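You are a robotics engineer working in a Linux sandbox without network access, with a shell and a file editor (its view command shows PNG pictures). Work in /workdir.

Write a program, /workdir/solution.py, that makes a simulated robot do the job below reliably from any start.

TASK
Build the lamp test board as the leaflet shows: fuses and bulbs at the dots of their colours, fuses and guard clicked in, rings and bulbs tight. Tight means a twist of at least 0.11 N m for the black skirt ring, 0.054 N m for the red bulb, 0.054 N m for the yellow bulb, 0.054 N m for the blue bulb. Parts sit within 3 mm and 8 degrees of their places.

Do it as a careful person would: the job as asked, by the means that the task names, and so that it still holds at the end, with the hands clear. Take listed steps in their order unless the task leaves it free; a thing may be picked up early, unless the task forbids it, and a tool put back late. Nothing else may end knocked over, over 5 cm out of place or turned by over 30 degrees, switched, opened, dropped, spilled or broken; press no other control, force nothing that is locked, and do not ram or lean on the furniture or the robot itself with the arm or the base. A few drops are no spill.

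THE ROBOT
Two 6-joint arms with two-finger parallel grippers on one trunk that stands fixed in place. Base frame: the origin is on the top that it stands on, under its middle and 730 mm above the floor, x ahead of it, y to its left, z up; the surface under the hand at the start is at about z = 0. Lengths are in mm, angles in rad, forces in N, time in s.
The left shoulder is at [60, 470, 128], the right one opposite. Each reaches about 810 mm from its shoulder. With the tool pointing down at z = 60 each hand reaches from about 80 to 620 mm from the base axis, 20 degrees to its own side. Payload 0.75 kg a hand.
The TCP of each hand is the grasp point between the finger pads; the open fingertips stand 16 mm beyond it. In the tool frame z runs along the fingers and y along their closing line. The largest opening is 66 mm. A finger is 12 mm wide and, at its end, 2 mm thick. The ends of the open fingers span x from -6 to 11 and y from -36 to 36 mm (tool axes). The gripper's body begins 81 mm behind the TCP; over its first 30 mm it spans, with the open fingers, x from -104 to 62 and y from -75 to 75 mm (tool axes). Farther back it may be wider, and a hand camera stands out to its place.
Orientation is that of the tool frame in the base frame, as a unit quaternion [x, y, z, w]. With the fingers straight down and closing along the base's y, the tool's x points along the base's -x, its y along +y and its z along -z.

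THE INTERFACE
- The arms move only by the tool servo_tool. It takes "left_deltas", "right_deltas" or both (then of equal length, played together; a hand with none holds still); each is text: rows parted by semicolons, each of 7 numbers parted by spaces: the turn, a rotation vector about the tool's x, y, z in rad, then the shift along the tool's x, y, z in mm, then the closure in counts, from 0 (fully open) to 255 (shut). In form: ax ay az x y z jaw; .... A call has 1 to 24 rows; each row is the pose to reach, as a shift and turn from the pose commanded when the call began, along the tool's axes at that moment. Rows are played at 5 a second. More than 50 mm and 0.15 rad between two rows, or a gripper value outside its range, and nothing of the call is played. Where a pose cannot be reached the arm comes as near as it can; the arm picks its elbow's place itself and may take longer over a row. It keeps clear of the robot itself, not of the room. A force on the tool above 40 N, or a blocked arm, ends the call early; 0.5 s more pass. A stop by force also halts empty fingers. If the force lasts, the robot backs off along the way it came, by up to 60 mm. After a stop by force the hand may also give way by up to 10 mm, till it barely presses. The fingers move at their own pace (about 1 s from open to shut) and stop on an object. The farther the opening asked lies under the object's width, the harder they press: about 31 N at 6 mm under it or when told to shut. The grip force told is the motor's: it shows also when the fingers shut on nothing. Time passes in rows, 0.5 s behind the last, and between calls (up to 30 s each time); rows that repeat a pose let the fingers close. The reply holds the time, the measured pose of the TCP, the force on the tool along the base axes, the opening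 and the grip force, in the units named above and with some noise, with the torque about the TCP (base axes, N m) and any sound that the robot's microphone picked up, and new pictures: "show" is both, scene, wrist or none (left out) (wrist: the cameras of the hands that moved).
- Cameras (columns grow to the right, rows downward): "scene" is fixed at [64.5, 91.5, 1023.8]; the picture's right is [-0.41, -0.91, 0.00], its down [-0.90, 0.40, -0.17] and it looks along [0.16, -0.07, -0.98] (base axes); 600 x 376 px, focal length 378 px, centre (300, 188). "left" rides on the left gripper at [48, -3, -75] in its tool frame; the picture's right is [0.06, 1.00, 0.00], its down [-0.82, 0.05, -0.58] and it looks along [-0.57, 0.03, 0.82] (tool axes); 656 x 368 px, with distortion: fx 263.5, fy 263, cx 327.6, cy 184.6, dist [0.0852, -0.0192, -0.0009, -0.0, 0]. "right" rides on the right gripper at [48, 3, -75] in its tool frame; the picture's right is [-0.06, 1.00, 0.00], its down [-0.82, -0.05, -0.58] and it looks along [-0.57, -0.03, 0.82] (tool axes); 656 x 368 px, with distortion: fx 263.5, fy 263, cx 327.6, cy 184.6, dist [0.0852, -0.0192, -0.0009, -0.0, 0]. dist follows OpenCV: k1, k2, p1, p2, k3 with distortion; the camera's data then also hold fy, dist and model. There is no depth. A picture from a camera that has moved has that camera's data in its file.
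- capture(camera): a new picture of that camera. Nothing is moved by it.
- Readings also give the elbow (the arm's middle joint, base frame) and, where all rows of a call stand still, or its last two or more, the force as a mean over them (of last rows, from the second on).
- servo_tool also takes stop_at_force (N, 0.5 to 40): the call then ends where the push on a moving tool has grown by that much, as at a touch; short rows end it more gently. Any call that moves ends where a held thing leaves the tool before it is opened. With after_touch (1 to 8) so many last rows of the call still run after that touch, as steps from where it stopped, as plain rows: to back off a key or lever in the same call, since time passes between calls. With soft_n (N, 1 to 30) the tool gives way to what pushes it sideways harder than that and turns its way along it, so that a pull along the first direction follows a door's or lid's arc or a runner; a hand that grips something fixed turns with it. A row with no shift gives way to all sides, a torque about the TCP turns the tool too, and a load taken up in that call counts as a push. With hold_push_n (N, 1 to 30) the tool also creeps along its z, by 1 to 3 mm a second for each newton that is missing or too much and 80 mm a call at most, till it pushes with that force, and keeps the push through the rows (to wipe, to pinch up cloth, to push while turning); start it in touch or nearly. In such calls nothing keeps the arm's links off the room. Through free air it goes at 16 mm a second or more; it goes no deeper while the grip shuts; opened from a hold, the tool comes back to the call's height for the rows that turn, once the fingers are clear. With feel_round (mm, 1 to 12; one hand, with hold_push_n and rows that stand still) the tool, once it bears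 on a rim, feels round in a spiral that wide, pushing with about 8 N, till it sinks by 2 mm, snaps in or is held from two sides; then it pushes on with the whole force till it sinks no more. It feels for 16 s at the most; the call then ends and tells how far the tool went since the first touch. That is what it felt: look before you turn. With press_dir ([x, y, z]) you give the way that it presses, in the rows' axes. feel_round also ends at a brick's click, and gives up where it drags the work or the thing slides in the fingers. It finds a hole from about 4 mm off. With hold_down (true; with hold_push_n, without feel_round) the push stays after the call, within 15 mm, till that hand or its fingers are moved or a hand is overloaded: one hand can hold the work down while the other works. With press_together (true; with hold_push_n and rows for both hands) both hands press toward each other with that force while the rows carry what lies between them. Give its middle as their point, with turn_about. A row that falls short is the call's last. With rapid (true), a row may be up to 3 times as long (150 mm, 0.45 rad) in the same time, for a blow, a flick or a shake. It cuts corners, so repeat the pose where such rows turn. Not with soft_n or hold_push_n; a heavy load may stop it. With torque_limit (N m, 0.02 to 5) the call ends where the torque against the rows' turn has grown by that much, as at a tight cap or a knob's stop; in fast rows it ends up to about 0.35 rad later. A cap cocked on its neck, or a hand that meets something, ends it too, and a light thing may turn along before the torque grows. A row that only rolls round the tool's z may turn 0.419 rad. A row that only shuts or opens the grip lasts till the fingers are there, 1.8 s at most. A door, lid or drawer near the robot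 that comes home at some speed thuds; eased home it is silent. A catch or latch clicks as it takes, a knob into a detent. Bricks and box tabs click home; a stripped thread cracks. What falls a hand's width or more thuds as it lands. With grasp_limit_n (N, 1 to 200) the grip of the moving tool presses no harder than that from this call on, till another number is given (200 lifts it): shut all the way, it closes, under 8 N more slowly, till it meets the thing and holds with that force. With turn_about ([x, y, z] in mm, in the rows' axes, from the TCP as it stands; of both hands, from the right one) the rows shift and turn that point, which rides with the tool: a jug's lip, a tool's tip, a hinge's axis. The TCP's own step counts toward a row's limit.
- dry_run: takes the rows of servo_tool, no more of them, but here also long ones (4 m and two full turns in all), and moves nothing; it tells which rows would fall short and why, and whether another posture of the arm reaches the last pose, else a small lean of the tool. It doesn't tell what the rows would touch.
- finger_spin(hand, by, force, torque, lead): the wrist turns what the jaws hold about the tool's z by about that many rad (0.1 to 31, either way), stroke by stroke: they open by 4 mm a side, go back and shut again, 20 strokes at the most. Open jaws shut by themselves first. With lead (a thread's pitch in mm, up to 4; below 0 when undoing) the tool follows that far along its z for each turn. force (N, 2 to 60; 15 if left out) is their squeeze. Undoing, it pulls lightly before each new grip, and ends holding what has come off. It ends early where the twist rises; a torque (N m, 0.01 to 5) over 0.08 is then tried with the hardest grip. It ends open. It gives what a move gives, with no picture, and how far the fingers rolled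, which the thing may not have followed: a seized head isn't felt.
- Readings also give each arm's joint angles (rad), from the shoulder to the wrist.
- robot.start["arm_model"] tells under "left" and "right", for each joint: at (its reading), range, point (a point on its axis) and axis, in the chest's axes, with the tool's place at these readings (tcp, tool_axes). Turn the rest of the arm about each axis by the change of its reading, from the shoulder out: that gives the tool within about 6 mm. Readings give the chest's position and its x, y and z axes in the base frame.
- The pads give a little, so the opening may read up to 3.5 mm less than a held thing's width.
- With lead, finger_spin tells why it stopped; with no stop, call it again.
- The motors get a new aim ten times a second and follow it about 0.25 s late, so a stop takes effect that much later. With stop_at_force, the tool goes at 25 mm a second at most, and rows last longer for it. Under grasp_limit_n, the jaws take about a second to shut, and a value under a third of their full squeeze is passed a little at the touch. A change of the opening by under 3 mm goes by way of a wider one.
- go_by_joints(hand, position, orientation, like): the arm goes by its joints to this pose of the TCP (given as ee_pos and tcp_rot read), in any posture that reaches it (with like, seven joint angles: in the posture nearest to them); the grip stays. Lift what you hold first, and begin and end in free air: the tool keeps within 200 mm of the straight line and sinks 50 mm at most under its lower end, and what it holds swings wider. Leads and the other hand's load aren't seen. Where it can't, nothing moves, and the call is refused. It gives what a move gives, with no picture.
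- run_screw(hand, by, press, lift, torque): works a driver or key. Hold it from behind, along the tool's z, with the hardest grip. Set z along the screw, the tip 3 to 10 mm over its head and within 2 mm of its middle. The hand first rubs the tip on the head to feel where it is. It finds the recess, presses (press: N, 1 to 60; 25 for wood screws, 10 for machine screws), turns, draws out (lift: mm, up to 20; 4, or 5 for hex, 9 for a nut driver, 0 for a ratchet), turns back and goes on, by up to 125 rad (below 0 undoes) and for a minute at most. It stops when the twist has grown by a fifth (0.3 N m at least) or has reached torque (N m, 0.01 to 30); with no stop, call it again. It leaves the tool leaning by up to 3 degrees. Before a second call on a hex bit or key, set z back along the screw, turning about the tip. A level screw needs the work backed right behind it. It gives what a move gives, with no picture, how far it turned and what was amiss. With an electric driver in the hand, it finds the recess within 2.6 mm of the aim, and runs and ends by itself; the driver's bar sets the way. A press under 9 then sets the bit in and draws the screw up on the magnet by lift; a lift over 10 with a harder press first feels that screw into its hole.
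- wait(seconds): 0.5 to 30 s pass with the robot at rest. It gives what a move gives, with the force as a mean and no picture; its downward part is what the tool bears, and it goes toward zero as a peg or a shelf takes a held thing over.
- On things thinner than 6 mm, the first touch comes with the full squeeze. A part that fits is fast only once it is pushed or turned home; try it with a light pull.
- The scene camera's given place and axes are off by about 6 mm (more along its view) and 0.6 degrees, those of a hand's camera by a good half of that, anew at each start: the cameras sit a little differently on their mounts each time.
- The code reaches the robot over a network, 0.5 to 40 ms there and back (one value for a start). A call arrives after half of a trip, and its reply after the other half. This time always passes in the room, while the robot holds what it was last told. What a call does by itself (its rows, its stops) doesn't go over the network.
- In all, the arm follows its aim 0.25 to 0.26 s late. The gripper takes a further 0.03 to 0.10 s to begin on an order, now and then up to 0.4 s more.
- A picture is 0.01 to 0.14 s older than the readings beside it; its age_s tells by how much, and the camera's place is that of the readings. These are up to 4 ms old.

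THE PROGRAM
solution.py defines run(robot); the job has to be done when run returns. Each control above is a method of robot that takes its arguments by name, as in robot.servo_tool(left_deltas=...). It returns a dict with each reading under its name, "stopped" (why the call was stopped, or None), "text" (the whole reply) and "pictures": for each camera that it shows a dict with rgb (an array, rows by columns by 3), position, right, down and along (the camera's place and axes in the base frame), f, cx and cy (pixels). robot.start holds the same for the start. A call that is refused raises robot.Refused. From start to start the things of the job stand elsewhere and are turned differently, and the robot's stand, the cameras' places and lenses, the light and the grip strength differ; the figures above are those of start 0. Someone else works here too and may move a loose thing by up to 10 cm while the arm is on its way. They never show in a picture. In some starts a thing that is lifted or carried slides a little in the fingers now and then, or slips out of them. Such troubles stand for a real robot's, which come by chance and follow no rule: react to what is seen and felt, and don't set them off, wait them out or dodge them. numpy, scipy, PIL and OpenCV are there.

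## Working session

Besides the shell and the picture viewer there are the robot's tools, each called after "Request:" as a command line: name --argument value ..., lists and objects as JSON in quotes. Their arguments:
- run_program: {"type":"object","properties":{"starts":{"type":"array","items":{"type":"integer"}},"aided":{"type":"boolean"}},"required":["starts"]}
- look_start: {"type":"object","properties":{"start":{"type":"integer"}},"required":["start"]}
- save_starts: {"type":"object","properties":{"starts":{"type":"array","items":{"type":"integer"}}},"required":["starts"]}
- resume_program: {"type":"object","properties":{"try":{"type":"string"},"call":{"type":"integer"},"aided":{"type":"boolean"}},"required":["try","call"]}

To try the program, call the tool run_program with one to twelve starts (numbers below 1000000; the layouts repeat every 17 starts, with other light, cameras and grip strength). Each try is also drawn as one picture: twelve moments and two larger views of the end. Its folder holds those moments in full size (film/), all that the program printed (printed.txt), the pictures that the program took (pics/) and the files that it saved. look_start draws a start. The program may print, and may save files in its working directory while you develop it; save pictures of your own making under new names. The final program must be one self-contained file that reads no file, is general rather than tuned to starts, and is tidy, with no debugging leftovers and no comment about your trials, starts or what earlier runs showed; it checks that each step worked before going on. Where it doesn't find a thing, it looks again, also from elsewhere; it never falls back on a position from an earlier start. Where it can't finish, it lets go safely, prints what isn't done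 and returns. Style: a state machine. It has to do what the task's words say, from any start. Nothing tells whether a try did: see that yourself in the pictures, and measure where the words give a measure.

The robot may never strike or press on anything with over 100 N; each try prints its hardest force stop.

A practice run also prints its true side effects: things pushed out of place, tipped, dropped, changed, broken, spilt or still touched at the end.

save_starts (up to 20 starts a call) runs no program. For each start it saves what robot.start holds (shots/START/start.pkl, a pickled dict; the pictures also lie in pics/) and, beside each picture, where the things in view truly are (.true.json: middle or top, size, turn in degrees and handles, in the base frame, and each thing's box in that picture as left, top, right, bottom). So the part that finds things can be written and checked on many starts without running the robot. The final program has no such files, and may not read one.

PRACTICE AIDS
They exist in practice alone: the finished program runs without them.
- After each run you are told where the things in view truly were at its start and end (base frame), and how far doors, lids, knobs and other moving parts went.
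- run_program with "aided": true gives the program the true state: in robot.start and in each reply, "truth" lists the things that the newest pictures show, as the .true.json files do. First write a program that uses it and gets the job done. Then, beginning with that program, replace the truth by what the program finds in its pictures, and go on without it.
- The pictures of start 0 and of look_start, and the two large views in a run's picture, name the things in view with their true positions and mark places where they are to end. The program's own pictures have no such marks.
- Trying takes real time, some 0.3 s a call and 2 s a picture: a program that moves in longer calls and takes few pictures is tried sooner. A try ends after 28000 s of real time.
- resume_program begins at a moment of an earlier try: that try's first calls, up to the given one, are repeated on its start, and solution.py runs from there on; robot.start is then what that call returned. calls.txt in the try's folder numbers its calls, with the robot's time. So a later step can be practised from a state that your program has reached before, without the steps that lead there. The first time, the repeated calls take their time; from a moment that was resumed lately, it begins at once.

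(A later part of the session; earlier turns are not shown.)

```bash
cd /workdir && diff -r keep/src_026 src | grep -v pycache | head -600
```

```text
diff -r keep/src_026/g_parts.py src/g_parts.py
8c8
< PALER = unit([-0.5, 0, 1])  # than wood
---
> PALER, CREAM = unit([-0.5, 0, 1]), unit([0, 0.5, 1])  # against wood
23a24,27
> def toppled(axis, degrees, height):
>     return shift(0, 0, height) @ pose(turn(axis * np.radians(degrees)))
> 
> 
39a44
>     spills = ()  # the same for the ways it may lie after a fall, from which it must be tipped back
51a57,58
>     two_faced = False  # whether its ends look much alike
>     doubt_on_head = 0.0  # by how much a fit on its head counts less, since its plain end matches the other one too
54a62,72
>     def lies(self, T):
>         """Whether the part has toppled in this pose."""
>         return bool(self.spills) and tilt(T) > 0.7
> 
>     def set_down(self, T, place):
>         """The pose, turned like this one, in which the part touches the table with its middle over a place."""
>         return shift(*(place - apply(T, self.middle))[:2], -apply(T, self.corners)[:, 2].min()) @ T
> 
>     def end_for_end(self, T):
>         return T @ toppled(X, 180, 2 * self.waist[2])
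> 
60a79,81
>         on_side = self.two_faced and abs(T[2, 2]) < 0.5
>         if on_side and T[:3, 2] @ other[:3, 2] < -0.3:
>             T = self.end_for_end(T)
62c83
<         return T @ spin(angle - wrap(angle, self.period) if self.period else angle)
---
>         return T @ spin(angle - wrap(angle, self.period) if self.period and not on_side else angle)
106c127
<             fit.score = fit.support * float(np.clip(contrast / self.contrast, 0, 1))
---
>             fit.score = fit.support * float(np.clip(contrast / self.contrast, 0, 1)) * (1 - self.doubt_on_head * (tilt(fit.pose) > 2.5))
124,125c145,146
<     def refit(self, view, guess, hidden):
<         """Fits the part from near by, where it was seen from afar. It may lean on something."""
---
>     def refit(self, view, guess, hidden, upset=False):
>         """Fits the part from near by, where it was seen from afar. It may lean on something or, if upset, have toppled."""
128,129c149,152
<         best = best_of([self.polish(view, first, hidden)] + self.seek(view, hidden, middle))
<         leant = tilt(guess) > 0.15
---
>         best = best_of([self.polish(view, first, hidden)] + self.seek(view, hidden, middle, upset))
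>         if upset and self.two_faced:
>             best = best_of([best, self.polish(view, self.fit(view, self.end_for_end(best.pose), hidden=hidden), hidden)])
>         leant = tilt(guess) > 0.15 and not self.lies(guess)
169c192
<         span = self.period if self.period and tilt(rest) < 0.1 else 2 * np.pi
---
>         span = self.period if self.period and abs(rest[2, 2]) > 0.99 else 2 * np.pi
179c202
<     def seek(self, view, hidden, near=None):
---
>     def seek(self, view, hidden, near=None, upset=False):
181,182c204,205
<         fits = [self.polish(view, fit, hidden) for fit in self.first_fits(view, hidden, self.rests, near) if likely(fit, 0.4)]
<         return [fit for fit in fits if likely(fit, 0.5)]
---
>         fits = self.first_fits(view, hidden, self.rests + self.spills * upset, near)
>         return [fit for fit in (self.polish(view, fit, hidden) for fit in fits if likely(fit, 0.4)) if likely(fit, 0.5)]
184c207
<     def seek_fallen(self, view, hidden):
---
>     def seek_fallen(self, view, hidden, upset):
186c209
<         rests = [(raised(rest, height), tries) for rest, tries in self.rests for height in (0, BOARD_TOP + 1)]
---
>         rests = [(raised(rest, height), tries) for rest, tries in self.rests + self.spills * upset for height in (0, BOARD_TOP + 1)]
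188c211
<         return [fit for fit in (self.refit(view, fit.pose, hidden) for fit in fits[:4]) if likely(fit, 0.5)]
---
>         return [fit for fit in (self.refit(view, fit.pose, hidden, upset) for fit in fits[:4]) if likely(fit, 0.5)]
261c284,285
<     handle, depth, width = 17 * Z, 10.0, 35.5
---
>     spills = ((toppled(X, 180, 23.8), 8), (toppled(X, 98, 20.9), 12), (toppled(Y, 124.5, 28.1), 12))
>     handle, waist, depth, width = 17 * Z, 4 * Z, 10.0, 35.5
268,269c292,293
<         plate = joined([box_rim(eye, (-28.87, -19.83, 0), (28.87, 19.83, 7.5), unit([0, 0.5, 1]))]
<                        + [circle((x, 0, 7.5), 2.6, -BRIGHT, 14) for x in (-23.45, 23.45)])
---
>         plate = joined([box_rim(eye, (-28.87, -19.83, 0), (28.87, 19.83, 7.5), CREAM)]
>                        + [circle((x, 0, 7.5 * (eye[2] > 0)), 2.6, -BRIGHT, 14) for x in (-23.45, 23.45) if abs(eye[2] - 4) > 30])
271c295,300
<         collar = joined([outer, inner[facing(inner, eye)]])
---
>         if eye[2] > 45:
>             collar = joined([outer, inner[facing(inner, eye)]])
>         else:
>             collar = joined([outer[facing(outer, eye)], flanks(eye, 9 * Z, 23 * Z, 17.6, CREAM)])
>             at_plate = collar.points + (eye - collar.points) * (collar.points[:, 2:] - 4) / np.maximum((collar.points - eye)[:, 2:], 1)
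>             collar = collar[np.any(np.abs(at_plate[:, :2]) > (31, 22), axis=1)]
281c310,312
<     handle, depth, width = 21 * Z, 12.0, 28.5
---
>     spills, two_faced = ((toppled(X, 180, 25), 6), (toppled(Y, 90, 14.5), 16)), True
>     doubt_on_head = 0.07
>     handle, waist, depth, width = 21 * Z, 12.5 * Z, 12.0, 28.5
291c322,324
<         """Turns the fit so that the lugs lie where the picture is more golden than beside them."""
---
>         """Turns the fit so that the lugs lie where the picture is more golden than beside them, or rolls it on its side."""
>         if abs(fit.pose[2, 2]) < 0.5:
>             return best_of(self.fit(view, fit.pose @ spin(angle), spread, (5, 2.5), hidden) for angle in np.linspace(-0.75, 0.75, 9))
309c342
<         foot = circle(Z * 0.8, 14.3, ANY, 40, 0.6)
---
>         foot, lip = circle(Z * 0.8, 14.3, ANY, 40, 0.6), circle(Z * 24.6, 14.0, ANY, 40, 0.6)
312,316c345,351
<         floor = circle(Z * 2.3, 13.15, ANY, 48)
<         at_rim = floor.points + (eye - floor.points) * 22.6 / max(eye[2] - 2.3, 1)
<         return joined([circle(Z * 24.9, radius, ANY, 48, 0.8) for radius in (13.25, 13.55)]
<                       + [floor[np.hypot(*at_rim[:, :2].T) < 12.2], flanks(eye, 2 * Z, 24 * Z, 14.2, weight=0.6),
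<                          foot[facing(foot, eye, 0.1)], beside(lugs, eye, 14.8, 0, 25)])
---
>         mouth = [lip[facing(lip, eye, 0.1)]]
>         if eye[2] > 45:
>             floor = circle(Z * 2.3, 13.15, ANY, 48)
>             at_rim = floor.points + (eye - floor.points) * 22.6 / (eye[2] - 2.3)
>             mouth = [circle(Z * 24.9, radius, ANY, 48, 0.8) for radius in (13.25, 13.55)] + [floor[np.hypot(*at_rim[:, :2].T) < 12.2]]
>         return joined(mouth + [flanks(eye, 2 * Z, 24 * Z, 14.2, weight=0.6), foot[facing(foot, eye, 0.1) | (eye[2] < -20)],
>                                beside(lugs, eye, 14.8, 0, 25)])
323c358,359
<     handle, depth, width = 19 * Z, 9.0, 42.5
---
>     spills, two_faced = ((toppled(X, 180, 27.5), 1), (toppled(Y, 93, 22), 16)), True
>     handle, waist, depth, width = 19 * Z, 14 * Z, 9.0, 42.5
331,334c367,371
<         foot, far, near = (circle(Z * 2.5, 21.9, -BRIGHT, 48), circle(Z * 27.2, 20.9, -unit([1, 0.2, -0.3]), 64),
<                            circle(Z * 27.2, 20.9, ANY, 64))
<         return joined([far[~facing(far, eye)], near[facing(near, eye)], circle(Z * 27.2, 16.8, ANY, 48),
<                        flanks(eye, 2 * Z, 26 * Z, 21.3, -BRIGHT, weight=0.6), foot[facing(foot, eye, 0.1)]])
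---
>         height, radius, bore, other_end = (27.2, 20.9, 16.8, (2.5 * Z, 21.9)) if eye[2] > 14 else (0.3, 21.7, 19.2, (26 * Z, 21.1))
>         far, near = (circle(height * Z, radius, change, 64) for change in (-unit([1, 0.2, -0.3]), ANY))
>         face, foot = [far[~facing(far, eye)], circle(height * Z, bore, ANY, 48)], circle(*other_end, -BRIGHT, 48)
>         return joined([near[facing(near, eye)], flanks(eye, 2 * Z, 26 * Z, 21.3, -BRIGHT, weight=0.6), foot[facing(foot, eye, 0.1)]]
>                       + (face if abs(eye[2] - 14) > 25 else []))
342c379
<     rests = ((shift(0, 0, 3), 1), (shift(0, 0, 12) @ pose(turn(Y * np.radians(78))), 12))
---
>     rests = ((shift(0, 0, 3), 1), (toppled(Y, 78, 12), 12))
diff -r keep/src_026/h_station.py src/h_station.py
33a34
>         self.upset = False  # it may have toppled
205,214c206,212
<     def take_stock(self, kind, views, fallen=False, doubted=()):
<         """Gives the missing parts of a kind the places on which the pictures agree best."""
<         missing = [part for part in self.parts if part.kind is kind and part.pose is None]
<         if not missing:
<             return
<         seek = kind.seek_fallen if fallen else kind.seek
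<         masks = [self.hidden_from_search(view, kind.clicks and not fallen) for view in views]
<         fits = sorted((fit for view, mask in zip(views, masks) for fit in seek(view, mask)), key=lambda fit: -fit.score)
<         places, ranked = list(doubted) * 3, []
<         for fit in fits:
---
>     def candidates(self, kind, views, lost=None, doubted=()):
>         """Evidence, middle and pose of all that looks like this kind of part, or like this lost one."""
>         masks = [self.hidden_from_search(view, kind.clicks and lost is None) for view in views]
>         fits = [fit for view, mask in zip(views, masks)
>                 for fit in (kind.seek(view, mask) if lost is None else kind.seek_fallen(view, mask, lost.upset))]
>         places, found = list(doubted) * 3, []
>         for fit in sorted(fits, key=lambda fit: -fit.score):
216c214
<             if len(ranked) < 20 and count_near(middle, places) < 1 + 2 * kind.floats:
---
>             if len(found) < 20 and count_near(middle, places) < 1 + 2 * kind.floats:
218,224c216,229
<                 ranked.append((evidence_for(kind, fit, views, masks), middle, fit.pose))
<         places = []
<         for evidence, middle, T in sorted(ranked, key=lambda entry: -entry[0]):
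<             #D if not count_near(middle, places) and evidence > 0.48: log('stock', kind.name, evidence, truth_error(kind, T))
<             if missing and evidence > (0.55 if len(views) > 1 else 0.6) and not count_near(middle, places):
<                 part = missing.pop()
<                 part.pose, part.doubtful = T, evidence < 0.68
---
>                 found.append((evidence_for(kind, fit, views, masks), middle, fit.pose))
>         return found
> 
>     def locate(self, part, evidence, T):
>         #D log('stock', part.kind.name, evidence, truth_error(part.kind, T), np.degrees(tilt(T)))
>         part.pose, part.doubtful = T, evidence < 0.68
>         self.finds.append((part.kind, T))
> 
>     def take_stock(self, kind):
>         """Gives the parts of a kind the places on which the survey's pictures agree best."""
>         missing, places = [part for part in self.parts if part.kind is kind and part.pose is None], []
>         for evidence, middle, T in sorted(self.candidates(kind, [view for _, view in self.views]), key=lambda entry: -entry[0]):
>             if missing and evidence > 0.55 and not count_near(middle, places):
>                 self.locate(missing.pop(), evidence, T)
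226d230
<                 self.finds.append((kind, T))
diff -r keep/src_026/i_plan.py src/i_plan.py
14a15,19
> def opening_round(kind, grip):
>     """An opening that clears the whole part in this grip."""
>     return min(np.ptp(apply(grip, kind.corners)[:, 1]) + 16, OPEN)
> 
> 
26a32
>         self.outcome = None  # the pose into which a toppled part falls once it is tipped and let go
89a96,125
>     def holds_across(self):
>         """Cost, arm, hinge and grip of the best ways to take a toppled part with fingers that lean against its coming turn."""
>         kind, source, options = self.kind, self.part.pose, []
>         hinges = [np.cross(source[:3, 2], Z)] if tilt(source) < 2.6 else [(source @ same)[:3, 0] for same in kind.symmetries()]
>         for arm, hinge, lean, side in itertools.product(self.station.arms, map(heading, hinges), (0.7, 0.55, 0.35), (1, -1)):
>             tool = (pose(turn(-level(hinge) * lean), apply(source, kind.waist))
>                     @ pointing_down(0 * Z, hinge + side * np.pi / 2) @ shift(-2, 0, -9))
>             grip = inverse(tool) @ source
>             options.append((self.cost_at(arm, tool, hand_points(opening_round(kind, grip)), 50) - lean / 2, arm, level(hinge), grip))
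>         return sorted(options, key=lambda option: option[0])[:8]
> 
>     def righting(self):
>         """The cheapest plan that tips a toppled part by about a quarter turn toward its feet, over bare table."""
>         kind, source, best, places = self.kind, self.part.pose, Plan(), self.stopovers()
>         swings = np.minimum((1.5, 1.3, 1.1), tilt(source))
>         for taking, arm, hinge, grip in self.holds_across():
>             points = hand_points(opening_round(kind, grip))
>             for swing, place, angle in itertools.product(swings, places, np.arange(12) * np.pi / 6):
>                 cost = STOPOVER_COST + taking + 3 * (swings[0] - swing) ** 2
>                 if cost >= best.cost:
>                     break
>                 target, outcome = (kind.set_down(spin(angle) @ pose(turn(hinge * by)) @ source, place)
>                                    for by in (swing, tilt(source) - np.pi / 2 * (tilt(source) > 2.6)))
>                 fall = max(4 - (apply(target @ inverse(grip), points)[:, 2] + 0.1 * points[:, 2]).min(), 0)
>                 cost += 0.05 * fall + self.cost_at(arm, raised(target, fall) @ inverse(grip), points, kind.entry + HOVER)
>                 if cost < best.cost:
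>                     best = Plan(cost, arm, grip, source, raised(target, fall))
>                     best.final, best.outcome = False, outcome
>         return best
> 
91a128,129
>         if kind.lies(source):
>             return self.righting()
95c133
<             spots = [shift(*place[:2], -kind.corners[:, 2].min()) @ spin(angle) for angle in np.arange(0, kind.period or 0.1, np.pi / 3)]
---
>             spots = [kind.set_down(spin(angle), place) for angle in np.arange(0, kind.period or 0.1, np.pi / 3)]
diff -r keep/src_026/j_job.py src/j_job.py
63a64,67
>     @property
>     def opening(self):
>         return self.kind.opening_for(self.plan.grip) if self.plan.outcome is None else opening_round(self.kind, self.plan.grip)
> 
64a69,70
>         if self.plan.outcome is not None:
>             return 20 < self.arm.width < self.opening - 3
86c92
<             station.take_stock(kind, [view for _, view in station.views])
---
>             station.take_stock(kind)
125,126c131,137
<         station = self.station
<         for arm, goal in self.lookouts(self.lost_at):
---
>         """Looks for a lost part. The longer that takes, the fainter the find that is followed up."""
>         station, part, found = self.station, self.part, []
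> 
>         def merit(entry):
>             return entry[0] - (0 if self.lost_at is None else min(length((entry[1] - self.lost_at)[:2]) / 3000, 0.06))
> 
>         for count, (arm, goal) in enumerate(self.lookouts(self.lost_at)):
128,129c139,143
<             station.take_stock(self.kind, [station.look_from(arm, goal)], True, self.doubted)
<             if self.part.pose is not None:
---
>             found += station.candidates(self.kind, [station.look_from(arm, goal)], part, self.doubted)
>             evidence, _, T = max(found, key=merit, default=(0, None, None))
>             #D log('  found', [(round(e, 2), m.round()) for e, m, _ in sorted(found, key=merit)[-3:]])
>             if evidence > max(0.7 - 0.03 * count, 0.6):
>                 station.locate(part, evidence, T)
133c147
<             self.doubted = []
---
>             self.doubted, part.upset = [], True
231c245
<         arm.jaw = kind.opening_for(plan.grip)
---
>         arm.jaw = self.opening
235c249
<         fit = kind.refit(view, plan.source, view.hidden)
---
>         fit = kind.refit(view, plan.source, view.hidden, self.part.upset)
238,239c252,253
<         #D log('  seen', fit.score, fit.share, lp(inverse(plan.source) @ fit.pose), truth_error(kind, fit.pose))
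<         if fit.score < 0.7 - 0.01 * self.seat.tries - 0.05 * doubtful:
---
>         #D log('  seen', fit.score, fit.share, lp(inverse(plan.source) @ fit.pose), truth_error(kind, fit.pose), np.degrees(tilt(fit.pose)))
>         if fit.score < 0.7 - 0.01 * self.seat.tries - 0.05 * (doubtful or kind.lies(fit.pose)):
280c294,296
<         self.plan.target, self.plan.final, self.drifts = self.plan.source, False, []
---
>         plan = self.plan
>         plan.target, plan.final, self.drifts = plan.source, False, []
>         plan.outcome = None if plan.outcome is None else plan.source
347c363
<         part.pose, self.grip = arm.tool @ self.grip, None
---
>         part.pose, self.grip = arm.tool @ self.grip if self.plan.outcome is None else self.plan.outcome, None
349c365
<         arm.set_jaw(self.kind.opening_for(self.plan.grip))
---
>         arm.set_jaw(self.opening)
560c576
<             self.lost_at, self.grip = arm.tool[:3, 3] * [1, 1, 0], None
---
>             self.lost_at, self.grip, self.part.upset = arm.tool[:3, 3] * [1, 1, 0], None, True
```

```bash
cd /workdir && cat src/j_job.py | head -420
```

```text
from i_plan import *

# ---------------------------------------------------------------- the job

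NUDGES = ((0, 0), (0, 0), (0, 0), (1, 0), (-1, 0), (0, 1), (0, -1))  # mm, for the tries at putting a part in
MOST_TRIES, MOST_TROUBLES, MOST_TOWS = 16, 40, 4
TOWING_LAG = 11.0  # mm by which the soft arm trails its aim under the base's friction
SLOW = 0.04  # rad a row: the wrist overshoots a stop by about a row, and slipping fingers shove the lamp aside


class Seat:
    """The place of one part on the base."""

    def __init__(self, kind, x, y, name):
        self.kind, self.name = kind, name
        self.pose = shift(x, y, kind.seat_height)
        self.done, self.tries = False, 0


def leaflet():
    """The steps of the leaflet in their order, each as a list of seats."""
    fuses, bulbs = [Fuse(colour) for colour in COLOURS], [Bulb(colour) for colour in COLOURS]
    steps = [[Seat(fuse, (i - 1) * FUSE_STEP, FUSE_Y, fuse.name) for i, fuse in enumerate(fuses)],
             [Seat(Guard(), 0, FUSE_Y, "guard")]]
    for kinds in ([Foot()] * 3, [Shell()] * 3, [Ring()] * 3, bulbs):
        steps.append([Seat(kind, (i - 1) * LAMP_STEP, LAMP_Y, f"{kind.name} at the {COLOURS[i]} dot") for i, kind in enumerate(kinds)])
    return steps


class Job:
    """The state machine. Each state is a method that returns the next one."""

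    def __init__(self, robot):
        self.steps = leaflet()
        self.seats = [seat for step in self.steps for seat in step]
        self.station = Station(robot, [Part(seat.kind) for seat in self.seats])
        self.barred, self.doubted, self.troubles, self.tows = [], [], 0, 0
        self.seat = self.part = self.plan = self.arm = self.sweep = None
        self.grip = None  # the pose of the held part in the tool's axes
        self.goal = None  # where the part is to go, as the last picture showed it
        self.lost_at = None
        self.drifts, self.snaps, self.tamped = [], 0, False
        self.turned, self.stalls = 0.0, 0

    def run(self, state=None):
        state = state or self.survey
        while state is not None:
            #D on_state(self, state)
            try:
                state = state()
            except (Trouble, self.station.robot.Refused) as trouble:
                #D log('TROUBLE', trouble)
                self.troubles += 1
                state = self.recover if self.troubles < MOST_TROUBLES and state != self.finish else self.report

    @property
    def kind(self):
        return self.seat.kind

    @property
    def load(self):
        return None if self.grip is None else apply(self.grip, self.kind.corners)

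    @property
    def opening(self):
        return self.kind.opening_for(self.plan.grip) if self.plan.outcome is None else opening_round(self.kind, self.plan.grip)

    def holds(self):
        if self.plan.outcome is not None:
            return 20 < self.arm.width < self.opening - 3
        return abs(self.arm.width - self.kind.width_in(self.plan.grip) + 1) < 3

    def clicked(self):
        return self.arm.snaps > self.snaps

    # -------- finding things

    def survey(self):
        station = self.station
        for spots in (SURVEY, SECOND_SURVEY):
            for arm, goal in station.rounds(spots):
                station.survey_from(arm, goal)
            if station.sightings:
                station.study_board()
                #D event('calibrated', offsets=[a.offsets for a in self.station.arms], gains=station.gains, mounts=[a.mount for a in self.station.arms], board=self.station.board)
                return self.take_stock
        return self.finish

    def take_stock(self):
        station = self.station
        for kind in sorted(dict.fromkeys(seat.kind for seat in self.seats[::-1]), key=lambda kind: isinstance(kind, Guard)):
            station.take_stock(kind)
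        station.chart()
        return self.tow_base

    def tow_base(self):
        """Draws the bare base away from where no arm has room to work on it."""
        station = self.station
        self.tows += 1
        if self.tows > MOST_TOWS or awkwardness(station.arms, station.board) < 5 * self.tows:
            return self.choose
        tow = Tow(station)
        #D log('TOW', awkwardness(station.arms, station.board), tow.way, tow.arm.name, lp(tow.tool))
        if not tow.way.any():
            return self.choose
        arm = self.arm = tow.arm
        arm.jaw = opening = 2 * BLOCK_HALF[1] + 14
        station.travel(arm, raised(tow.tool, 40))
        arm.line_up(tow.tool, 4.0, 1.0)
        arm.sink(tow.tool, 2)
        arm.set_jaw(0)
        arm.rest()
        #D state(arm, 'closed', tow.tool)
        if abs(arm.width - 2 * BLOCK_HALF[1]) < 4:
            grip = inverse(arm.tool) @ station.board
            arm.move(shift(*tow.way + TOWING_LAG * unit(tow.way)) @ arm.tool, 8.0)
            arm.rest()
            station.move_board(arm.tool @ grip)
        #D state(arm, 'towed', shift(*tow.way) @ tow.tool)
        arm.set_jaw(opening)
        arm.move(raised(arm.tool, 40), 20.0)
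        return self.find_base

    def lookouts(self, place, arms=None):
        """Arms and poses from which to look for a thing: first over its last place, then all round."""
        station = self.station
        near = [] if place is None else [(self.arm, station.viewpoint(self.arm, place, 280, roll)) for roll in (0.0, 2.0, -2.0)]
        return [(arm, goal) for arm, goal in near + station.rounds(SURVEY + SECOND_SURVEY, arms) if goal is not None]

    def search(self):
        """Looks for a lost part. The longer that takes, the fainter the find that is followed up."""
        station, part, found = self.station, self.part, []

        def merit(entry):
            return entry[0] - (0 if self.lost_at is None else min(length((entry[1] - self.lost_at)[:2]) / 3000, 0.06))

        for count, (arm, goal) in enumerate(self.lookouts(self.lost_at)):
            arm.jaw = OPEN
            found += station.candidates(self.kind, [station.look_from(arm, goal)], part, self.doubted)
            evidence, _, T = max(found, key=merit, default=(0, None, None))
            #D log('  found', [(round(e, 2), m.round()) for e, m, _ in sorted(found, key=merit)[-3:]])
            if evidence > max(0.7 - 0.03 * count, 0.6):
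                station.locate(part, evidence, T)
                station.chart()
                break
        else:
            self.doubted, part.upset = [], True
            self.seat.tries += 5
        self.lost_at = None
        return self.choose

    def find_base(self):
        station = self.station
        on_board = [apply(inverse(station.board) @ part.pose, part.kind.corners) for part in station.parts if part.seat]
        for arm, goal in self.lookouts(station.board[:3, 3], [self.arm]):
            station.travel(arm, goal, self.load)
            view = station.look(arm)
            held = [] if self.grip is None else [apply(arm.tool, self.load)]
            fit = find_board(view, lambda board: view.hidden_with(held + [apply(board, body) for body in on_board]))
            if fit is not None:
                station.move_board(view.camera @ fit.local)
                return self.go_on
        return self.finish

    def see_seat(self, view):
        """The seat's pose as a picture shows it, or None if the base is not where it was."""
        held = [] if self.grip is None else [apply(self.arm.tool, self.load)]
        board = self.station.see_board(view, self.seat.pose[:3, 3], held)
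        return None if board is None else board @ self.seat.pose

    def see_held(self, view, above=-np.inf):
        arm, fits = self.arm, []
        for spread, reaches in ((self.kind.held_spread, (12, 4, 2.5)), ([5, 1, 5, 0.02, 0.25, 0.15], (26, 10, 4, 2.5))):
            fits.append(self.kind.fit(view, arm.tool @ self.grip, np.array(spread), reaches, axes=arm.tool[:3, :3], above=above))
            if fits[0].support > 0.75:
                break
        fit = fits[-1] if fits[-1].support > fits[0].support + 0.08 else fits[0]
        #D log('  held', fit.score, fit.support, fits.index(fit), fit.values[:3], np.degrees(fit.values[3:]), 'handle', apply(inverse(arm.tool) @ fit.pose, self.kind.handle))
        if fit.support > 0.6:
            self.grip = inverse(arm.tool) @ fit.pose

    # -------- taking a part to its seat

    def pairs(self, seats):
        """Which part goes to which of these like seats: from left to right, but one that lies at a seat stays there."""
        def cost(seat, part):
            way = 100 * X if part.pose is None else (self.station.board @ seat.pose)[:3, 3] - part.middle
            return way[1] ** 2 - 1e6 * (length(way[:2]) < 40)

        parts = [part for part in self.station.parts if part.kind is seats[0].kind and part.seat is None]
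        return zip(seats, min(itertools.permutations(parts), key=lambda order: sum(map(cost, seats, order))))

    def choose(self):
        """Takes up the easiest seat of the leaflet's next step, but first a part that lies about on the base."""
        station = self.station
        seats = next((step for step in ([seat for seat in step if not seat.done] for step in self.steps) if step), None)
        if seats is None:
            return self.finish
        options = [(Plan() if part.pose is None else Planner(station, part, station.board @ seat.pose, self.barred).plan(), seat, part)
                   for kind in dict.fromkeys(seat.kind for seat in seats)
                   for seat, part in self.pairs([seat for seat in seats if seat.kind is kind])]
        self.plan, self.seat, self.part = min(options, key=lambda option: option[0].cost - 50 * station.lies_on_board(option[2]))
        self.seat.tries += 1
        if self.seat.tries > MOST_TRIES:
            return self.finish
        if self.plan.arm is None:
            self.part.pose, self.barred = None, []
            return self.search
        self.arm = self.plan.arm
        #D log('PLAN', self.seat.name, self.plan.cost, self.arm.name, self.plan.final, lp(self.plan.source), lp(self.plan.target), lp(self.plan.grip))
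        return self.size_up if self.stance_unknown() else self.approach

    def stance_unknown(self):
        return self.kind.stances is not None and length((self.part.middle - self.part.sized_up_at)[:2]) > 5 + self.seat.tries

    def size_up(self):
        """Looks at a bulb from three sides, since from above its ball hides which way it points."""
        kind, part, middles, votes = self.kind, self.part, [], 0.0
        for view in self.station.side_views(self.arm, part):
            fit = kind.refit(view, part.pose, view.hidden)
            if fit.score > 0.55:
                middles.append(apply(fit.pose, kind.middle))
                votes = votes + kind.votes(view, middles[-1])
            #D log('  sized', fit.score, np.max(votes), np.degrees(turn_vector(kind.stances[np.argmax(votes)])), truth_error(kind, fit.pose))
            if len(middles) == 3:
                break
        part.sized_up_at = np.mean(middles or [part.middle], 0)
        part.pose = kind.standing(part.sized_up_at, votes, part.pose[:3, 2])
        self.seat.tries -= 0.75
        return self.choose

    def rise_over(self, T, tool):
        """How far the tool must rise for its fingers to hover over the part in this pose."""
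        return apply(T, self.kind.corners)[:, 2].max() + FINGER_END + HOVER - tool[2, 3]

    def approach(self):
        station, arm, kind, plan = self.station, self.arm, self.kind, self.plan
        station.make_way_for(arm)
        for T in (plan.target, plan.source):
            tool = T @ inverse(plan.grip)
            if not arm.can_take([arm.solve(raised(tool, height)) for height in (50, 25, -4)]).all():
                self.barred.append((arm, tool))
                self.seat.tries -= 0.75
                return self.choose
        arm.jaw = self.opening
        doubtful, self.part.doubtful = self.part.doubtful, False
        station.travel(arm, raised(tool, self.rise_over(plan.source, tool) + 50 * doubtful))
        view = station.look(arm)
        fit = kind.refit(view, plan.source, view.hidden, self.part.upset)
        if length((plan.source - plan.target)[:2, 3]) < 6:
            fit = best_of([fit, kind.fit_seated(view, plan.source)])
        #D log('  seen', fit.score, fit.share, lp(inverse(plan.source) @ fit.pose), truth_error(kind, fit.pose), np.degrees(tilt(fit.pose)))
        if fit.score < 0.7 - 0.01 * self.seat.tries - 0.05 * (doubtful or kind.lies(fit.pose)):
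            self.lost_at, self.part.pose = self.part.middle, None
            self.doubted.append(self.lost_at)
            return self.search
        self.part.pose = kind.turned_like(fit.pose, plan.source)
        step = pose_step(inverse(plan.source) @ self.part.pose)
        if doubtful or length(step[:3]) > 10 or length(step[3:]) > 0.3:
            return self.choose
        plan.source = self.part.pose
        return self.grasp

    def grasp(self):
        arm = self.arm
        tool = self.part.pose @ inverse(self.plan.grip)
        arm.line_up(tool, 3.0, 1.0)
        for _ in range(3):
            arm.sink(tool)
            arm.rest()
            if arm.tool[2, 3] < tool[2, 3] + 1.5:
                break
        grip = inverse(arm.tool) @ self.part.pose
        #D state(arm, 'grasp', tool)
        landed = arm.tool[2, 3] > tool[2, 3] + 6
        if not landed:
            arm.set_jaw(0)
        #D state(arm, 'closed', tool)
        if landed or not self.holds():
            self.part.wedged = arm.width > self.kind.width + 2 and bool(self.kind.end_grips())
            self.barred.append((arm, tool))
            raise Trouble(f"the fingers missed the {self.kind.name}")
        self.grip, self.part.pose, self.part.wedged, self.part.sized_up_at = grip, None, False, np.inf
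        self.drifts, self.snaps, self.tamped, self.turned, self.stalls = [], arm.snaps, False, 0.0, 0
        arm.move(raised(arm.tool, max(42 - apply(arm.tool, self.load)[:, 2].min(), 25)), 20.0)
        return self.carry

    def carry(self):
        self.goal = self.plan.target
        self.station.travel(self.arm, raised(self.goal @ inverse(self.grip), self.kind.entry + HOVER), self.load)
        return self.aim

    def put_back(self):
        plan = self.plan
        plan.target, plan.final, self.drifts = plan.source, False, []
        plan.outcome = None if plan.outcome is None else plan.source
        return self.carry

    def aim(self):
        station = self.station
        view = station.look(self.arm)
        if not self.holds():
            raise Trouble(f"the {self.kind.name} has left the fingers")
        self.see_held(view)
        if self.plan.final:
            turn_in_seat = inverse(station.board @ self.seat.pose) @ self.plan.target
            seat = self.see_seat(view)
            if seat is None:
                self.arm.retreat(40)
                seat = self.see_seat(station.look(self.arm))
            if seat is None:
                self.barred.append((self.arm, self.plan.target @ inverse(self.plan.grip)))
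                return self.find_base
            self.goal, self.plan.target = seat @ turn_in_seat, station.board @ self.seat.pose @ turn_in_seat
        return self.insert

    def insert(self):
        arm, kind = self.arm, self.kind
        nudge = np.r_[NUDGES[len(self.drifts)], 0] * (not kind.clicks) - sum(self.drifts) / (len(self.drifts) + 1)
        gate = shift(*nudge) @ raised(self.goal @ inverse(self.grip), kind.entry)
        arm.line_up(gate, 5.0, 0.6 if self.plan.final else 1.5)
        #D state(arm, 'lined', self.goal @ inverse(self.grip), arm.aside(gate))
        arm.sink(gate, kind.entry + 3)
        #D state(arm, 'sunk', self.goal @ inverse(self.grip))
        if not self.plan.final:
            return self.release
        if kind.wiggle:
            arm.wiggle(kind.wiggle)
            #D state(arm, 'sunk', self.goal @ inverse(self.grip))
        miss = pose_step(inverse(self.goal) @ arm.tool @ self.grip)
        if kind.clicks:
            if self.clicked() or miss[2] < 8 and abs(miss[0]) < kind.end_play:
                return self.press
        else:
            if miss[2] < 3 and (miss[2] > 1.5 or length(miss[:2]) > 1.5):
                self.see_held(self.station.look(arm), kind.sunk)
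                miss = pose_step(inverse(self.goal) @ arm.tool @ self.grip)
                #D log('  again', miss[:3], np.degrees(miss[3:]), truth_on_board(self.seat))
            if miss[2] < kind.slack and length(miss[3:5]) < 0.09:
                return self.release
        self.drifts.append(np.clip(arm.tool[:3, 3] - gate[:3, 3], -1.2, 1.2) * [1, 1, 0])
        arm.rest()
        arm.move(raised(gate, HOVER), 20.0)
        return self.aim if len(self.drifts) < len(NUDGES) else self.put_back

    def press_home(self, forces, lowest):
        """Presses harder and harder, till once more after the click or till the tool is too low."""
        arm = self.arm
        for force in forces:
            heard = self.clicked()
            arm.press(force)
            #D log(f'  press {force}', arm.tool[2, 3] - lowest, arm.force)
            if heard or arm.tool[2, 3] < lowest:
                return

    def press(self):
        self.press_home((12, 17, 22), (self.goal @ inverse(self.grip))[2, 3] - 2)
        return self.release

    def release(self):
        arm, part = self.arm, self.part
        arm.rest()
        part.pose, self.grip = arm.tool @ self.grip if self.plan.outcome is None else self.plan.outcome, None
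        part.seat = self.seat if self.plan.final else None
        arm.set_jaw(self.opening)
        arm.move(raised(arm.tool, self.rise_over(part.pose, arm.tool)), 20.0)
        return self.check if self.plan.final else self.choose

    # -------- checking and fastening

    def views_of_seat(self):
        station, arm = self.station, self.arm
        arm.jaw = OPEN
        place = (station.board @ self.seat.pose)[:3, 3]
        if length(arm.tool[:3, 3] - place) < 130:
            yield station.look(arm)
        for roll in (1.3, -1.3, 0.0):
            goal = station.viewpoint(arm, place, 150, roll)
            if goal is not None:
                yield station.look_from(arm, goal)

    def miss_in(self, view, home):
        """The fit of the part near the pose in which it should sit, and its step from there."""
        fit = self.kind.fit_seated(view, home)
        return fit, pose_step(inverse(home) @ fit.pose)

    def check(self):
        """Looks whether the part sits, if need be from several sides."""
        kind, part, fits = self.kind, self.part, []
        sunk = kind.thread.advance(self.turned) if kind.thread else 0.0
        for view in self.views_of_seat():
            seat = self.see_seat(view)
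            if seat is None:
                continue
            self.goal = seat
            fit, miss = self.miss_in(view, raised(seat, -sunk))
            #D log('RESULT', self.seat.name, fit.score, miss[:3], np.degrees(miss[3:]), truth_on_board(self.seat))
            if fit.score > 0.55 and length(miss[:2]) < 3 and -5 < miss[2] < 2.8 and length(miss[3:5]) < 0.085:
                part.pose = raised(self.station.board @ self.seat.pose, -sunk)
                if kind.clicks and not self.clicked() and not self.tamped:
                    return self.tamp
                return self.reach_round if kind.thread else self.tick_off
            if kind.askew and fit.score > 0.8 and length(miss[3:5]) > 0.085:
                fits = [fit]
                break
            fits.append(kind.refit(view, fit.pose, view.hidden))
        if not fits:
            return self.find_base
        best = max(fits, key=lambda fit: fit.score)
        if kind.clicks and self.clicked():
            return self.tick_off
        if self.turned > 0.5 and length(apply(best.pose, kind.middle) - apply(self.goal, kind.middle)) < 12:
            return self.reach_round
        if kind.clicks and not self.tamped and best.score > 0.45 and length((best.pose - self.goal)[:2, 3]) < 1.5:
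            return self.tamp
        part.seat, part.pose, self.lost_at = None, best.pose if best.score > 0.45 else None, self.goal[:3, 3]
        return self.search if part.pose is None else self.choose

    def tamp(self):
        """Presses a part that has not clicked with the tips of the shut fingers."""
```

```bash
cd /workdir && sed -n '421,700p' src/j_job.py; cat src/i_plan.py
```

```text
        arm = self.arm
        self.tamped = True
        tool = self.plan.target @ inverse(self.plan.grip)
        top = apply(self.goal, self.kind.corners[:, 2].max() * Z)
        tool[:3, 3] = top - tool[:3, :3] @ (3.6, 0, FINGER_END)
        arm.jaw = self.kind.width * 0.3
        self.station.travel(arm, raised(tool, HOVER))
        arm.line_up(raised(tool, 5), 5.0, 0.6)
        arm.sink(raised(tool, 5), 7)
        self.press_home((14, 22, 30), tool[2, 3] - 3)
        arm.rest()
        arm.move(raised(tool, HOVER), 20.0)
        return self.check

    def screwing_pose(self, roll=None):
        kind = self.kind
        return self.sweep.tool_at(apply(self.goal, kind.handle) + (kind.depth - kind.thread.advance(self.turned)) * Z, roll)

    def reach_round(self):
        """Brings a hand that has room to turn over the part that is to be screwed on."""
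        station, sweeps = self.station, []
        for arm in sorted(station.arms, key=lambda arm: length(self.part.middle - arm.chain.shoulder)):
            station.make_way_for(arm)
            sweeps.append(Sweep(station, arm, self.part))
            if sweeps[-1].span > 1:
                break
        self.sweep = max(sweeps, key=lambda sweep: sweep.span)
        #D log('SWEEP', self.sweep.arm.name, self.sweep.first, self.sweep.span)
        if self.sweep.span == 0:
            return self.finish
        self.arm = self.sweep.arm
        self.arm.jaw = OPEN
        tool = self.screwing_pose()
        station.travel(self.arm, raised(tool, self.rise_over(self.part.pose, tool)))
        self.goal = self.see_seat(station.look(self.arm))
        return self.find_base if self.goal is None else self.screw

    def take_hold(self, roll):
        """Turns the open fingers to the begin of a stroke and shuts them, less hard than would turn the base."""
        arm, tool = self.arm, self.screwing_pose(roll)
        arm.trim(pose(arm.tool[:3, :3], np.r_[tool[:2, 3], arm.tool[2, 3]]), 2.0)
        arm.roll(roll * arm.chain.sense, 0.4)
        if abs(arm.tool[2, 3] - tool[2, 3]) > 3:
            arm.line_up(tool, 0.0, 2.0)
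            arm.sink(raised(tool, 1.5))
        arm.trim(pose(tool[:3, :3], np.r_[tool[:2, 3], arm.tool[2, 3]]), 1.0)
        arm.jaw = self.kind.width + 6
        arm.rest()
        arm.set_jaw(0, self.kind.thread.squeeze * (1 + 0.1 * self.stalls))
        if not self.holds():
            raise Trouble(f"the fingers missed the {self.kind.name}")

    def let_go(self):
        self.arm.set_jaw(OPEN)
        self.arm.rest()
        self.arm.fix_aim()

    def lift_off(self):
        self.let_go()
        self.arm.move(raised(self.arm.tool, self.rise_over(self.part.pose, self.arm.tool)), 20.0)

    def stroke_left(self):
        return self.sweep.first + self.sweep.span - self.arm.aim[5] * self.arm.chain.sense

    def twist_by(self, angle, pace, **options):
        """Turns the held part clockwise by so many rad a row; tells whether the twist stopped it."""
        arm = self.arm
        begin = arm.q[5]
        stalled = arm.roll(arm.aim[5] + angle * arm.chain.sense, pace, **options)
        self.turned += (arm.q[5] - begin) * arm.chain.sense
        #D state(arm, 'rolled', self.screwing_pose(), f'by {angle:.2f} turned {self.turned * 100:.0f} tw {arm.twist * 1000:.0f}', stalled)
        return stalled

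    def screw(self):
        """One brisk stroke with a little push, which ends shortly before the thread does."""
        thread = self.kind.thread
        self.take_hold(self.sweep.first)
        self.arm.play([self.arm.sinking_aim(0.007)])
        brisk = min(thread.angle - 0.4 - self.turned, self.sweep.span)
        if brisk > 0.1 and self.stalls == 0 and self.twist_by(brisk, 0.3, torque_limit=thread.limit):
            return self.start_over
        if self.stroke_left() > 0.5 or brisk <= 0.1:
            return self.tighten
        self.let_go()
        return self.screw

    def tighten(self):
        """Turns slowly till the twist stops the wrist twice at the same place."""
        arm, thread = self.arm, self.kind.thread
        centre = arm.tool[:2, 3]
        if self.twist_by(min(0.8, self.stroke_left()), SLOW, torque_limit=thread.limit):
            self.twist_by(-SLOW, SLOW)
            if self.twist_by(0.25, SLOW, torque_limit=thread.limit):
                self.twist_by(2 * SLOW, SLOW)
                self.twist_by(-SLOW / 2 - thread.play / 2, SLOW)
                self.lift_off()
                return self.check_tight
        slipping = length(arm.tool[:2, 3] - centre) > 3 or self.turned > thread.angle + 2 * np.pi * (1 + self.stalls)
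        self.twist_by(-SLOW, SLOW)
        if slipping:
            return self.start_over
        if self.stroke_left() > 0.5:
            return self.tighten
        self.let_go()
        return self.screw

    def start_over(self):
        """Lets go of a part on which the fingers have slipped, since that may have shifted the base."""
        self.stalls += 1
        self.lift_off()
        return self.check if self.stalls < 6 else self.finish

    def check_tight(self):
        """A part that is tight too early and stands too high is cocked."""
        thread, arm = self.kind.thread, self.arm
        view = self.station.look(arm)
        seat = self.see_seat(view)
        if seat is None:
            return self.find_base
        fit, miss = self.miss_in(view, raised(seat, -thread.advance(np.inf)))
        #D log('TIGHT', self.seat.name, f'{self.turned * 100:.0f}', fit.score, miss[:3], truth_on_board(self.seat))
        if self.turned < thread.angle - 0.8 and miss[2] > 1.2:
            return self.unscrew
        self.part.pose = raised(self.station.board @ self.seat.pose, -thread.advance(np.inf))
        return self.tick_off

    def unscrew(self):
        """One stroke back, till a cocked part is free again."""
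        self.take_hold(self.sweep.first + self.sweep.span)
        self.twist_by(-min(self.turned + 1, self.sweep.span), 0.3)
        if self.turned > -0.5:
            self.let_go()
            return self.unscrew
        self.turned = 0.0
        return self.start_over

    def tick_off(self):
        self.seat.done = True
        self.barred, self.doubted = [], []
        return self.choose

    # -------- trouble and the end

    def recover(self):
        """After a stop, a miss or a slip: gets the hand clear and goes on from what still holds."""
        arm = self.arm
        if arm is None:
            return self.survey if self.station.board is None else self.choose
        if self.grip is not None and self.holds():
            arm.retreat(30)
            self.barred.append((arm, self.plan.target @ inverse(self.plan.grip)))
            return self.carry if len(self.barred) % 3 else self.put_back
        dropped = self.grip is not None
        if dropped:
            seat = self.station.board @ self.seat.pose
            self.lost_at, self.grip, self.part.upset = arm.tool[:3, 3] * [1, 1, 0], None, True
            if self.plan.final and length((self.lost_at - seat[:3, 3])[:2]) < 25:
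                self.part.pose, self.part.seat = seat, self.seat
        if arm.jaw == 0:
            arm.set_jaw(min(arm.width + 17, OPEN))
        arm.retreat(np.clip(SAFE_HEIGHT + 20 - arm.tool[2, 3], 10, 70))
        return self.search if dropped and self.part.seat is None else self.go_on

    def go_on(self):
        """Takes the job up again after a break."""
        if self.part is None:
            return self.tow_base
        if self.grip is not None:
            return self.put_back
        return self.check if self.part.seat and not self.seat.done else self.choose

    def finish(self):
        if self.grip is not None:
            self.seat.tries = MOST_TRIES
            return self.put_back
        for arm in sorted(self.station.arms, key=lambda arm: arm is not self.arm):
            self.station.park(arm)
        return self.report

    def report(self):
        undone = [seat.name for seat in self.seats if not seat.done]
        print("Not done: " + ", ".join(undone) if undone else "The lamp test board is built.")
        return None


def run(robot):
    Job(robot).run()
from h_station import *

# ---------------------------------------------------------------- choosing hand and grip

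HOVER = 22.0  # how far above its goal the tool stops to look
STOPOVER_COST = 1.2  # of setting a part down on the way to grip it anew
WEDGED_COST = 10.0  # of gripping a part at its middle once more, where the fingers were hindered


def stretch_cost(q):
    """An arm that is nearly straight lands less exactly."""
    return 2 * max(1.4 - q[2], 0) ** 2 + 12 * max(0.95 - q[2], 0) ** 2


def opening_round(kind, grip):
    """An opening that clears the whole part in this grip."""
    return min(np.ptp(apply(grip, kind.corners)[:, 1]) + 16, OPEN)


def solids_beside(station, part, place):
    """The base and the other parts, but for those that are stacked at this place."""
    board, *others = station.bodies(part)
    return Solids([board] + [body for body in others if length((body.mean(0) - place)[:2]) > 8])


class Plan:
    """Which arm takes a part, how it holds it, and the part's poses when it is taken and when it is let go."""

    def __init__(self, cost=np.inf, arm=None, grip=None, source=None, target=None):
        self.cost, self.arm, self.grip, self.source, self.target = cost, arm, grip, source, target
        self.final = True
        self.outcome = None  # the pose into which a toppled part falls once it is tipped and let go


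class Planner:
    """Finds the cheapest way to take a part to its seat."""

    def __init__(self, station, part, target, barred):
        self.station, self.part, self.kind, self.target, self.barred = station, part, part.kind, target, barred
        self.solids = solids_beside(station, part, target[:3, 3])

    def cost_at(self, arm, tool, points, rise):
        """What it costs to work with the hand's points in this pose, coming from so far above."""
        q, above = arm.solve(tool, 0.06), arm.solve(raised(tool, rise), 0.03)
        if q is None or above is None or apply(tool, points)[:, 2].min() < -2.5:
            return np.inf
        if any(other is arm and length(pose_step(inverse(T) @ tool) * [1, 1, 1, 50, 50, 50]) < 15 for other, T in self.barred):
            return np.inf
        room = min(self.station.clearance(arm, angles, self.solids, points) for angles in (q, above))
        crowding = 0.03 * max(8 - room, 0) + 0.1 * max(2 - room, 0) ** 2
        return stretch_cost(q) + 0.03 * q[5] ** 2 + 0.5 * (np.pi - tilt(tool)) + crowding

    def best_turn(self, arm, T, grip, rise):
        """The cost and pose of the cheapest of the part's like poses."""
        options = [T @ same for same in self.kind.symmetries()]
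        tools, points = [option @ inverse(grip) for option in options], hand_points(self.kind.opening_for(grip))
        costs = [self.cost_at(arm, tool, points, rise) if tool[2, 2] < -0.6 else np.inf for tool in tools]
        return min(costs), options[int(np.argmin(costs))]

    def direct(self, source, targets, grips, limit=np.inf):
        """The cheapest plan, if one costs less than the limit, that takes the part from a pose to one of these."""
        best = Plan(limit)
        for arm in self.station.arms:
            if max(length((T[:3, 3] - arm.chain.shoulder)[:2]) for T in (source, targets[0])) > 740:
                continue
            for cost, grip in grips:
                if cost >= best.cost:
                    continue
                taking, turned = self.best_turn(arm, source, grip, 50)
                for target in targets if cost + taking < best.cost else ():
                    leaving, goal = self.best_turn(arm, target, grip, self.kind.entry + HOVER)
                    if cost + taking + leaving < best.cost:
                        best = Plan(cost + taking + leaving, arm, grip, turned, goal)
        return best

    def stopovers(self):
        """Bare places on the table for the part, the handiest first."""
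        room, size = self.station.room, np.linalg.norm(self.kind.corners[:, :2], axis=1).max()
        places = room.places[::2, ::2][room.bare[::2, ::2] > size]
        free = np.min([self.station.free_round(places, self.part), Solids(self.station.bodies()[:1]).clearances(places),
                       room.at(room.bare, places)], 0)
        spans = np.array([np.linalg.norm((places - arm.chain.shoulder)[:, :2], axis=1) for arm in self.station.arms])
        first, second = (spans[int(T[1, 3] < 0)] for T in (self.part.pose, self.target))
        costs = (np.maximum(first - 520, 0) + np.maximum(second - 520, 0) + 3 * np.maximum(260 - spans.min(0), 0)
                 + 5 * np.maximum(size + 25 - free, 0) + 2 * np.maximum(150 - np.hypot(*places[:, :2].T), 0)
                 + 2 * np.maximum(30 - places[:, 0], 0) + 0.1 * np.linalg.norm(places - self.target[:3, 3], axis=1))
        for _, tool in self.barred:
            costs += 50 * (np.linalg.norm((places - tool[:3, 3])[:, :2], axis=1) < 50)
        costs[(free < size + 4) | (first > 680) | (second > 680)] = np.inf
        chosen = []
        while len(chosen) < 4 and costs.min(initial=np.inf) < np.inf:
            chosen.append(places[costs.argmin()])
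            costs[np.linalg.norm(places - chosen[-1], axis=1) < 50] = np.inf
        return chosen

    def holds_across(self):
        """Cost, arm, hinge and grip of the best ways to take a toppled part with fingers that lean against its coming turn."""
        kind, source, options = self.kind, self.part.pose, []
        hinges = [np.cross(source[:3, 2], Z)] if tilt(source) < 2.6 else [(source @ same)[:3, 0] for same in kind.symmetries()]
        for arm, hinge, lean, side in itertools.product(self.station.arms, map(heading, hinges), (0.7, 0.55, 0.35), (1, -1)):
            tool = (pose(turn(-level(hinge) * lean), apply(source, kind.waist))
                    @ pointing_down(0 * Z, hinge + side * np.pi / 2) @ shift(-2, 0, -9))
            grip = inverse(tool) @ source
            options.append((self.cost_at(arm, tool, hand_points(opening_round(kind, grip)), 50) - lean / 2, arm, level(hinge), grip))
        return sorted(options, key=lambda option: option[0])[:8]

    def righting(self):
        """The cheapest plan that tips a toppled part by about a quarter turn toward its feet, over bare table."""
        kind, source, best, places = self.kind, self.part.pose, Plan(), self.stopovers()
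        swings = np.minimum((1.5, 1.3, 1.1), tilt(source))
        for taking, arm, hinge, grip in self.holds_across():
            points = hand_points(opening_round(kind, grip))
            for swing, place, angle in itertools.product(swings, places, np.arange(12) * np.pi / 6):
                cost = STOPOVER_COST + taking + 3 * (swings[0] - swing) ** 2
                if cost >= best.cost:
                    break
                target, outcome = (kind.set_down(spin(angle) @ pose(turn(hinge * by)) @ source, place)
                                   for by in (swing, tilt(source) - np.pi / 2 * (tilt(source) > 2.6)))
                fall = max(4 - (apply(target @ inverse(grip), points)[:, 2] + 0.1 * points[:, 2]).min(), 0)
                cost += 0.05 * fall + self.cost_at(arm, raised(target, fall) @ inverse(grip), points, kind.entry + HOVER)
                if cost < best.cost:
                    best = Plan(cost, arm, grip, source, raised(target, fall))
                    best.final, best.outcome = False, outcome
        return best

    def plan(self):
        kind, source, grips = self.kind, self.part.pose, self.kind.grips()
        if kind.lies(source):
            return self.righting()
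        first_grips = [(cost + WEDGED_COST * self.part.wedged, grip) for cost, grip in grips]
        best = self.direct(source, [self.target], first_grips)
        for place in self.stopovers() if best.cost > STOPOVER_COST + 0.2 else ():
            spots = [kind.set_down(spin(angle), place) for angle in np.arange(0, kind.period or 0.1, np.pi / 3)]
            there = self.direct(source, spots, first_grips + kind.end_grips(), best.cost - STOPOVER_COST)
            if there.arm is not None:
                onward = self.direct(there.target, [self.target], grips, best.cost - STOPOVER_COST - there.cost)
                if onward.arm is not None:
                    there.cost, there.final = there.cost + STOPOVER_COST + onward.cost, False
                    best = there
        return best


class Sweep:
    """The longest clockwise stroke that an arm's last joint can make with open fingers round a seated part."""

    ROLLS = np.linspace(-2.6, 2.6, 21)

    def __init__(self, station, arm, part):
        self.arm, self.first, self.span = arm, 0.0, 0.0
        centre = apply(part.pose, part.kind.handle) + (part.kind.depth - 6) * Z
        if arm.solve(self.tool_at(centre), 0.03) is None:
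            return
        solids, points = solids_beside(station, part, centre), hand_points(OPEN)
        postures = [arm.solve(self.tool_at(centre, roll)) for roll in self.ROLLS]
        free = arm.can_take(postures) & [station.clearance(arm, q, solids, points) > 0 for q in postures]
        for is_free, run in itertools.groupby(zip(free, self.ROLLS), key=lambda pair: pair[0]):
            rolls = [roll for _, roll in run]
            if is_free and rolls[-1] - rolls[0] > self.span:
                self.first, self.span = rolls[0], rolls[-1] - rolls[0]

    def tool_at(self, centre, roll=None):
        """The upright tool at a place, as it stands at the begin of a stroke or at another roll."""
        arm = self.arm
        q = arm.solve(pointing_down(centre, 0.0))
        q[5] = (self.first if roll is None else roll) * arm.chain.sense
        return arm.chain.tool(q + arm.offsets)


def awkwardness(arms, board):
    """By how many mm the worst seat of a base in this pose is too near or too far for the arm that suits it best."""
    def strain(arm, place):
        return max(-arm_clearance(arm, arm.solve(pointing_down(place, 0.0))), POLE_RADIUS + 80 - length(place[:2]),
                   length((place - arm.chain.shoulder)[:2]) - 600)

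    places = [(i * LAMP_STEP, LAMP_Y, 125) for i in (-1, 0, 1)] + [(i * FUSE_STEP, FUSE_Y, 60) for i in (-1, 0, 1)]
    return max(min(strain(arm, place) for arm in arms) for place in apply(board, places))


class Tow:
    """How a hand takes the bare base by its fuse block, and the clear way along which it draws it to a handier place."""

    def __init__(self, station):
        board, solids = station.board, Solids(station.part_bodies())
        rim = apply(board, rectangle(0 * Z, *BOARD_HALF, step=10.0).points)

        def room(way):
            return min(station.free_round(rim + way, caution=0.45).min(), -station.room.at(station.room.depth, rim + way).max())

        least, options = min(10.0, room(0 * Z) - 4), [(awkwardness(station.arms, board), 0 * Z)]
        for angle in np.arange(36) * np.pi / 18:
            for way in itertools.takewhile(lambda way: room(way) > least, np.outer(np.arange(10, 170, 10), level(angle))):
                strain = max(awkwardness(station.arms, shift(*way) @ board), -12)
                options.append((strain + 0.1 * length(way) - 0.2 * min(room(way), 30), way))
        self.way = min(options, key=lambda option: option[0])[1]

        def cost(arm, tool):
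            postures = [arm.solve(T, 0.06) for T in (tool, raised(tool, 50), shift(*self.way) @ tool)]
            if any(q is None for q in postures):
                return np.inf
            return max(stretch_cost(q) + 0.03 * q[5] ** 2 - 0.05 * min(station.clearance(arm, q, solids), 20) for q in postures)

        tools = [board @ pointing_down((x, FUSE_Y, BOARD_TOP + FINGER_END), yaw) for x in (0, 50, -50) for yaw in (0, np.pi)]
        self.arm, self.tool = min(itertools.product(station.arms, tools), key=lambda pair: cost(*pair))
```

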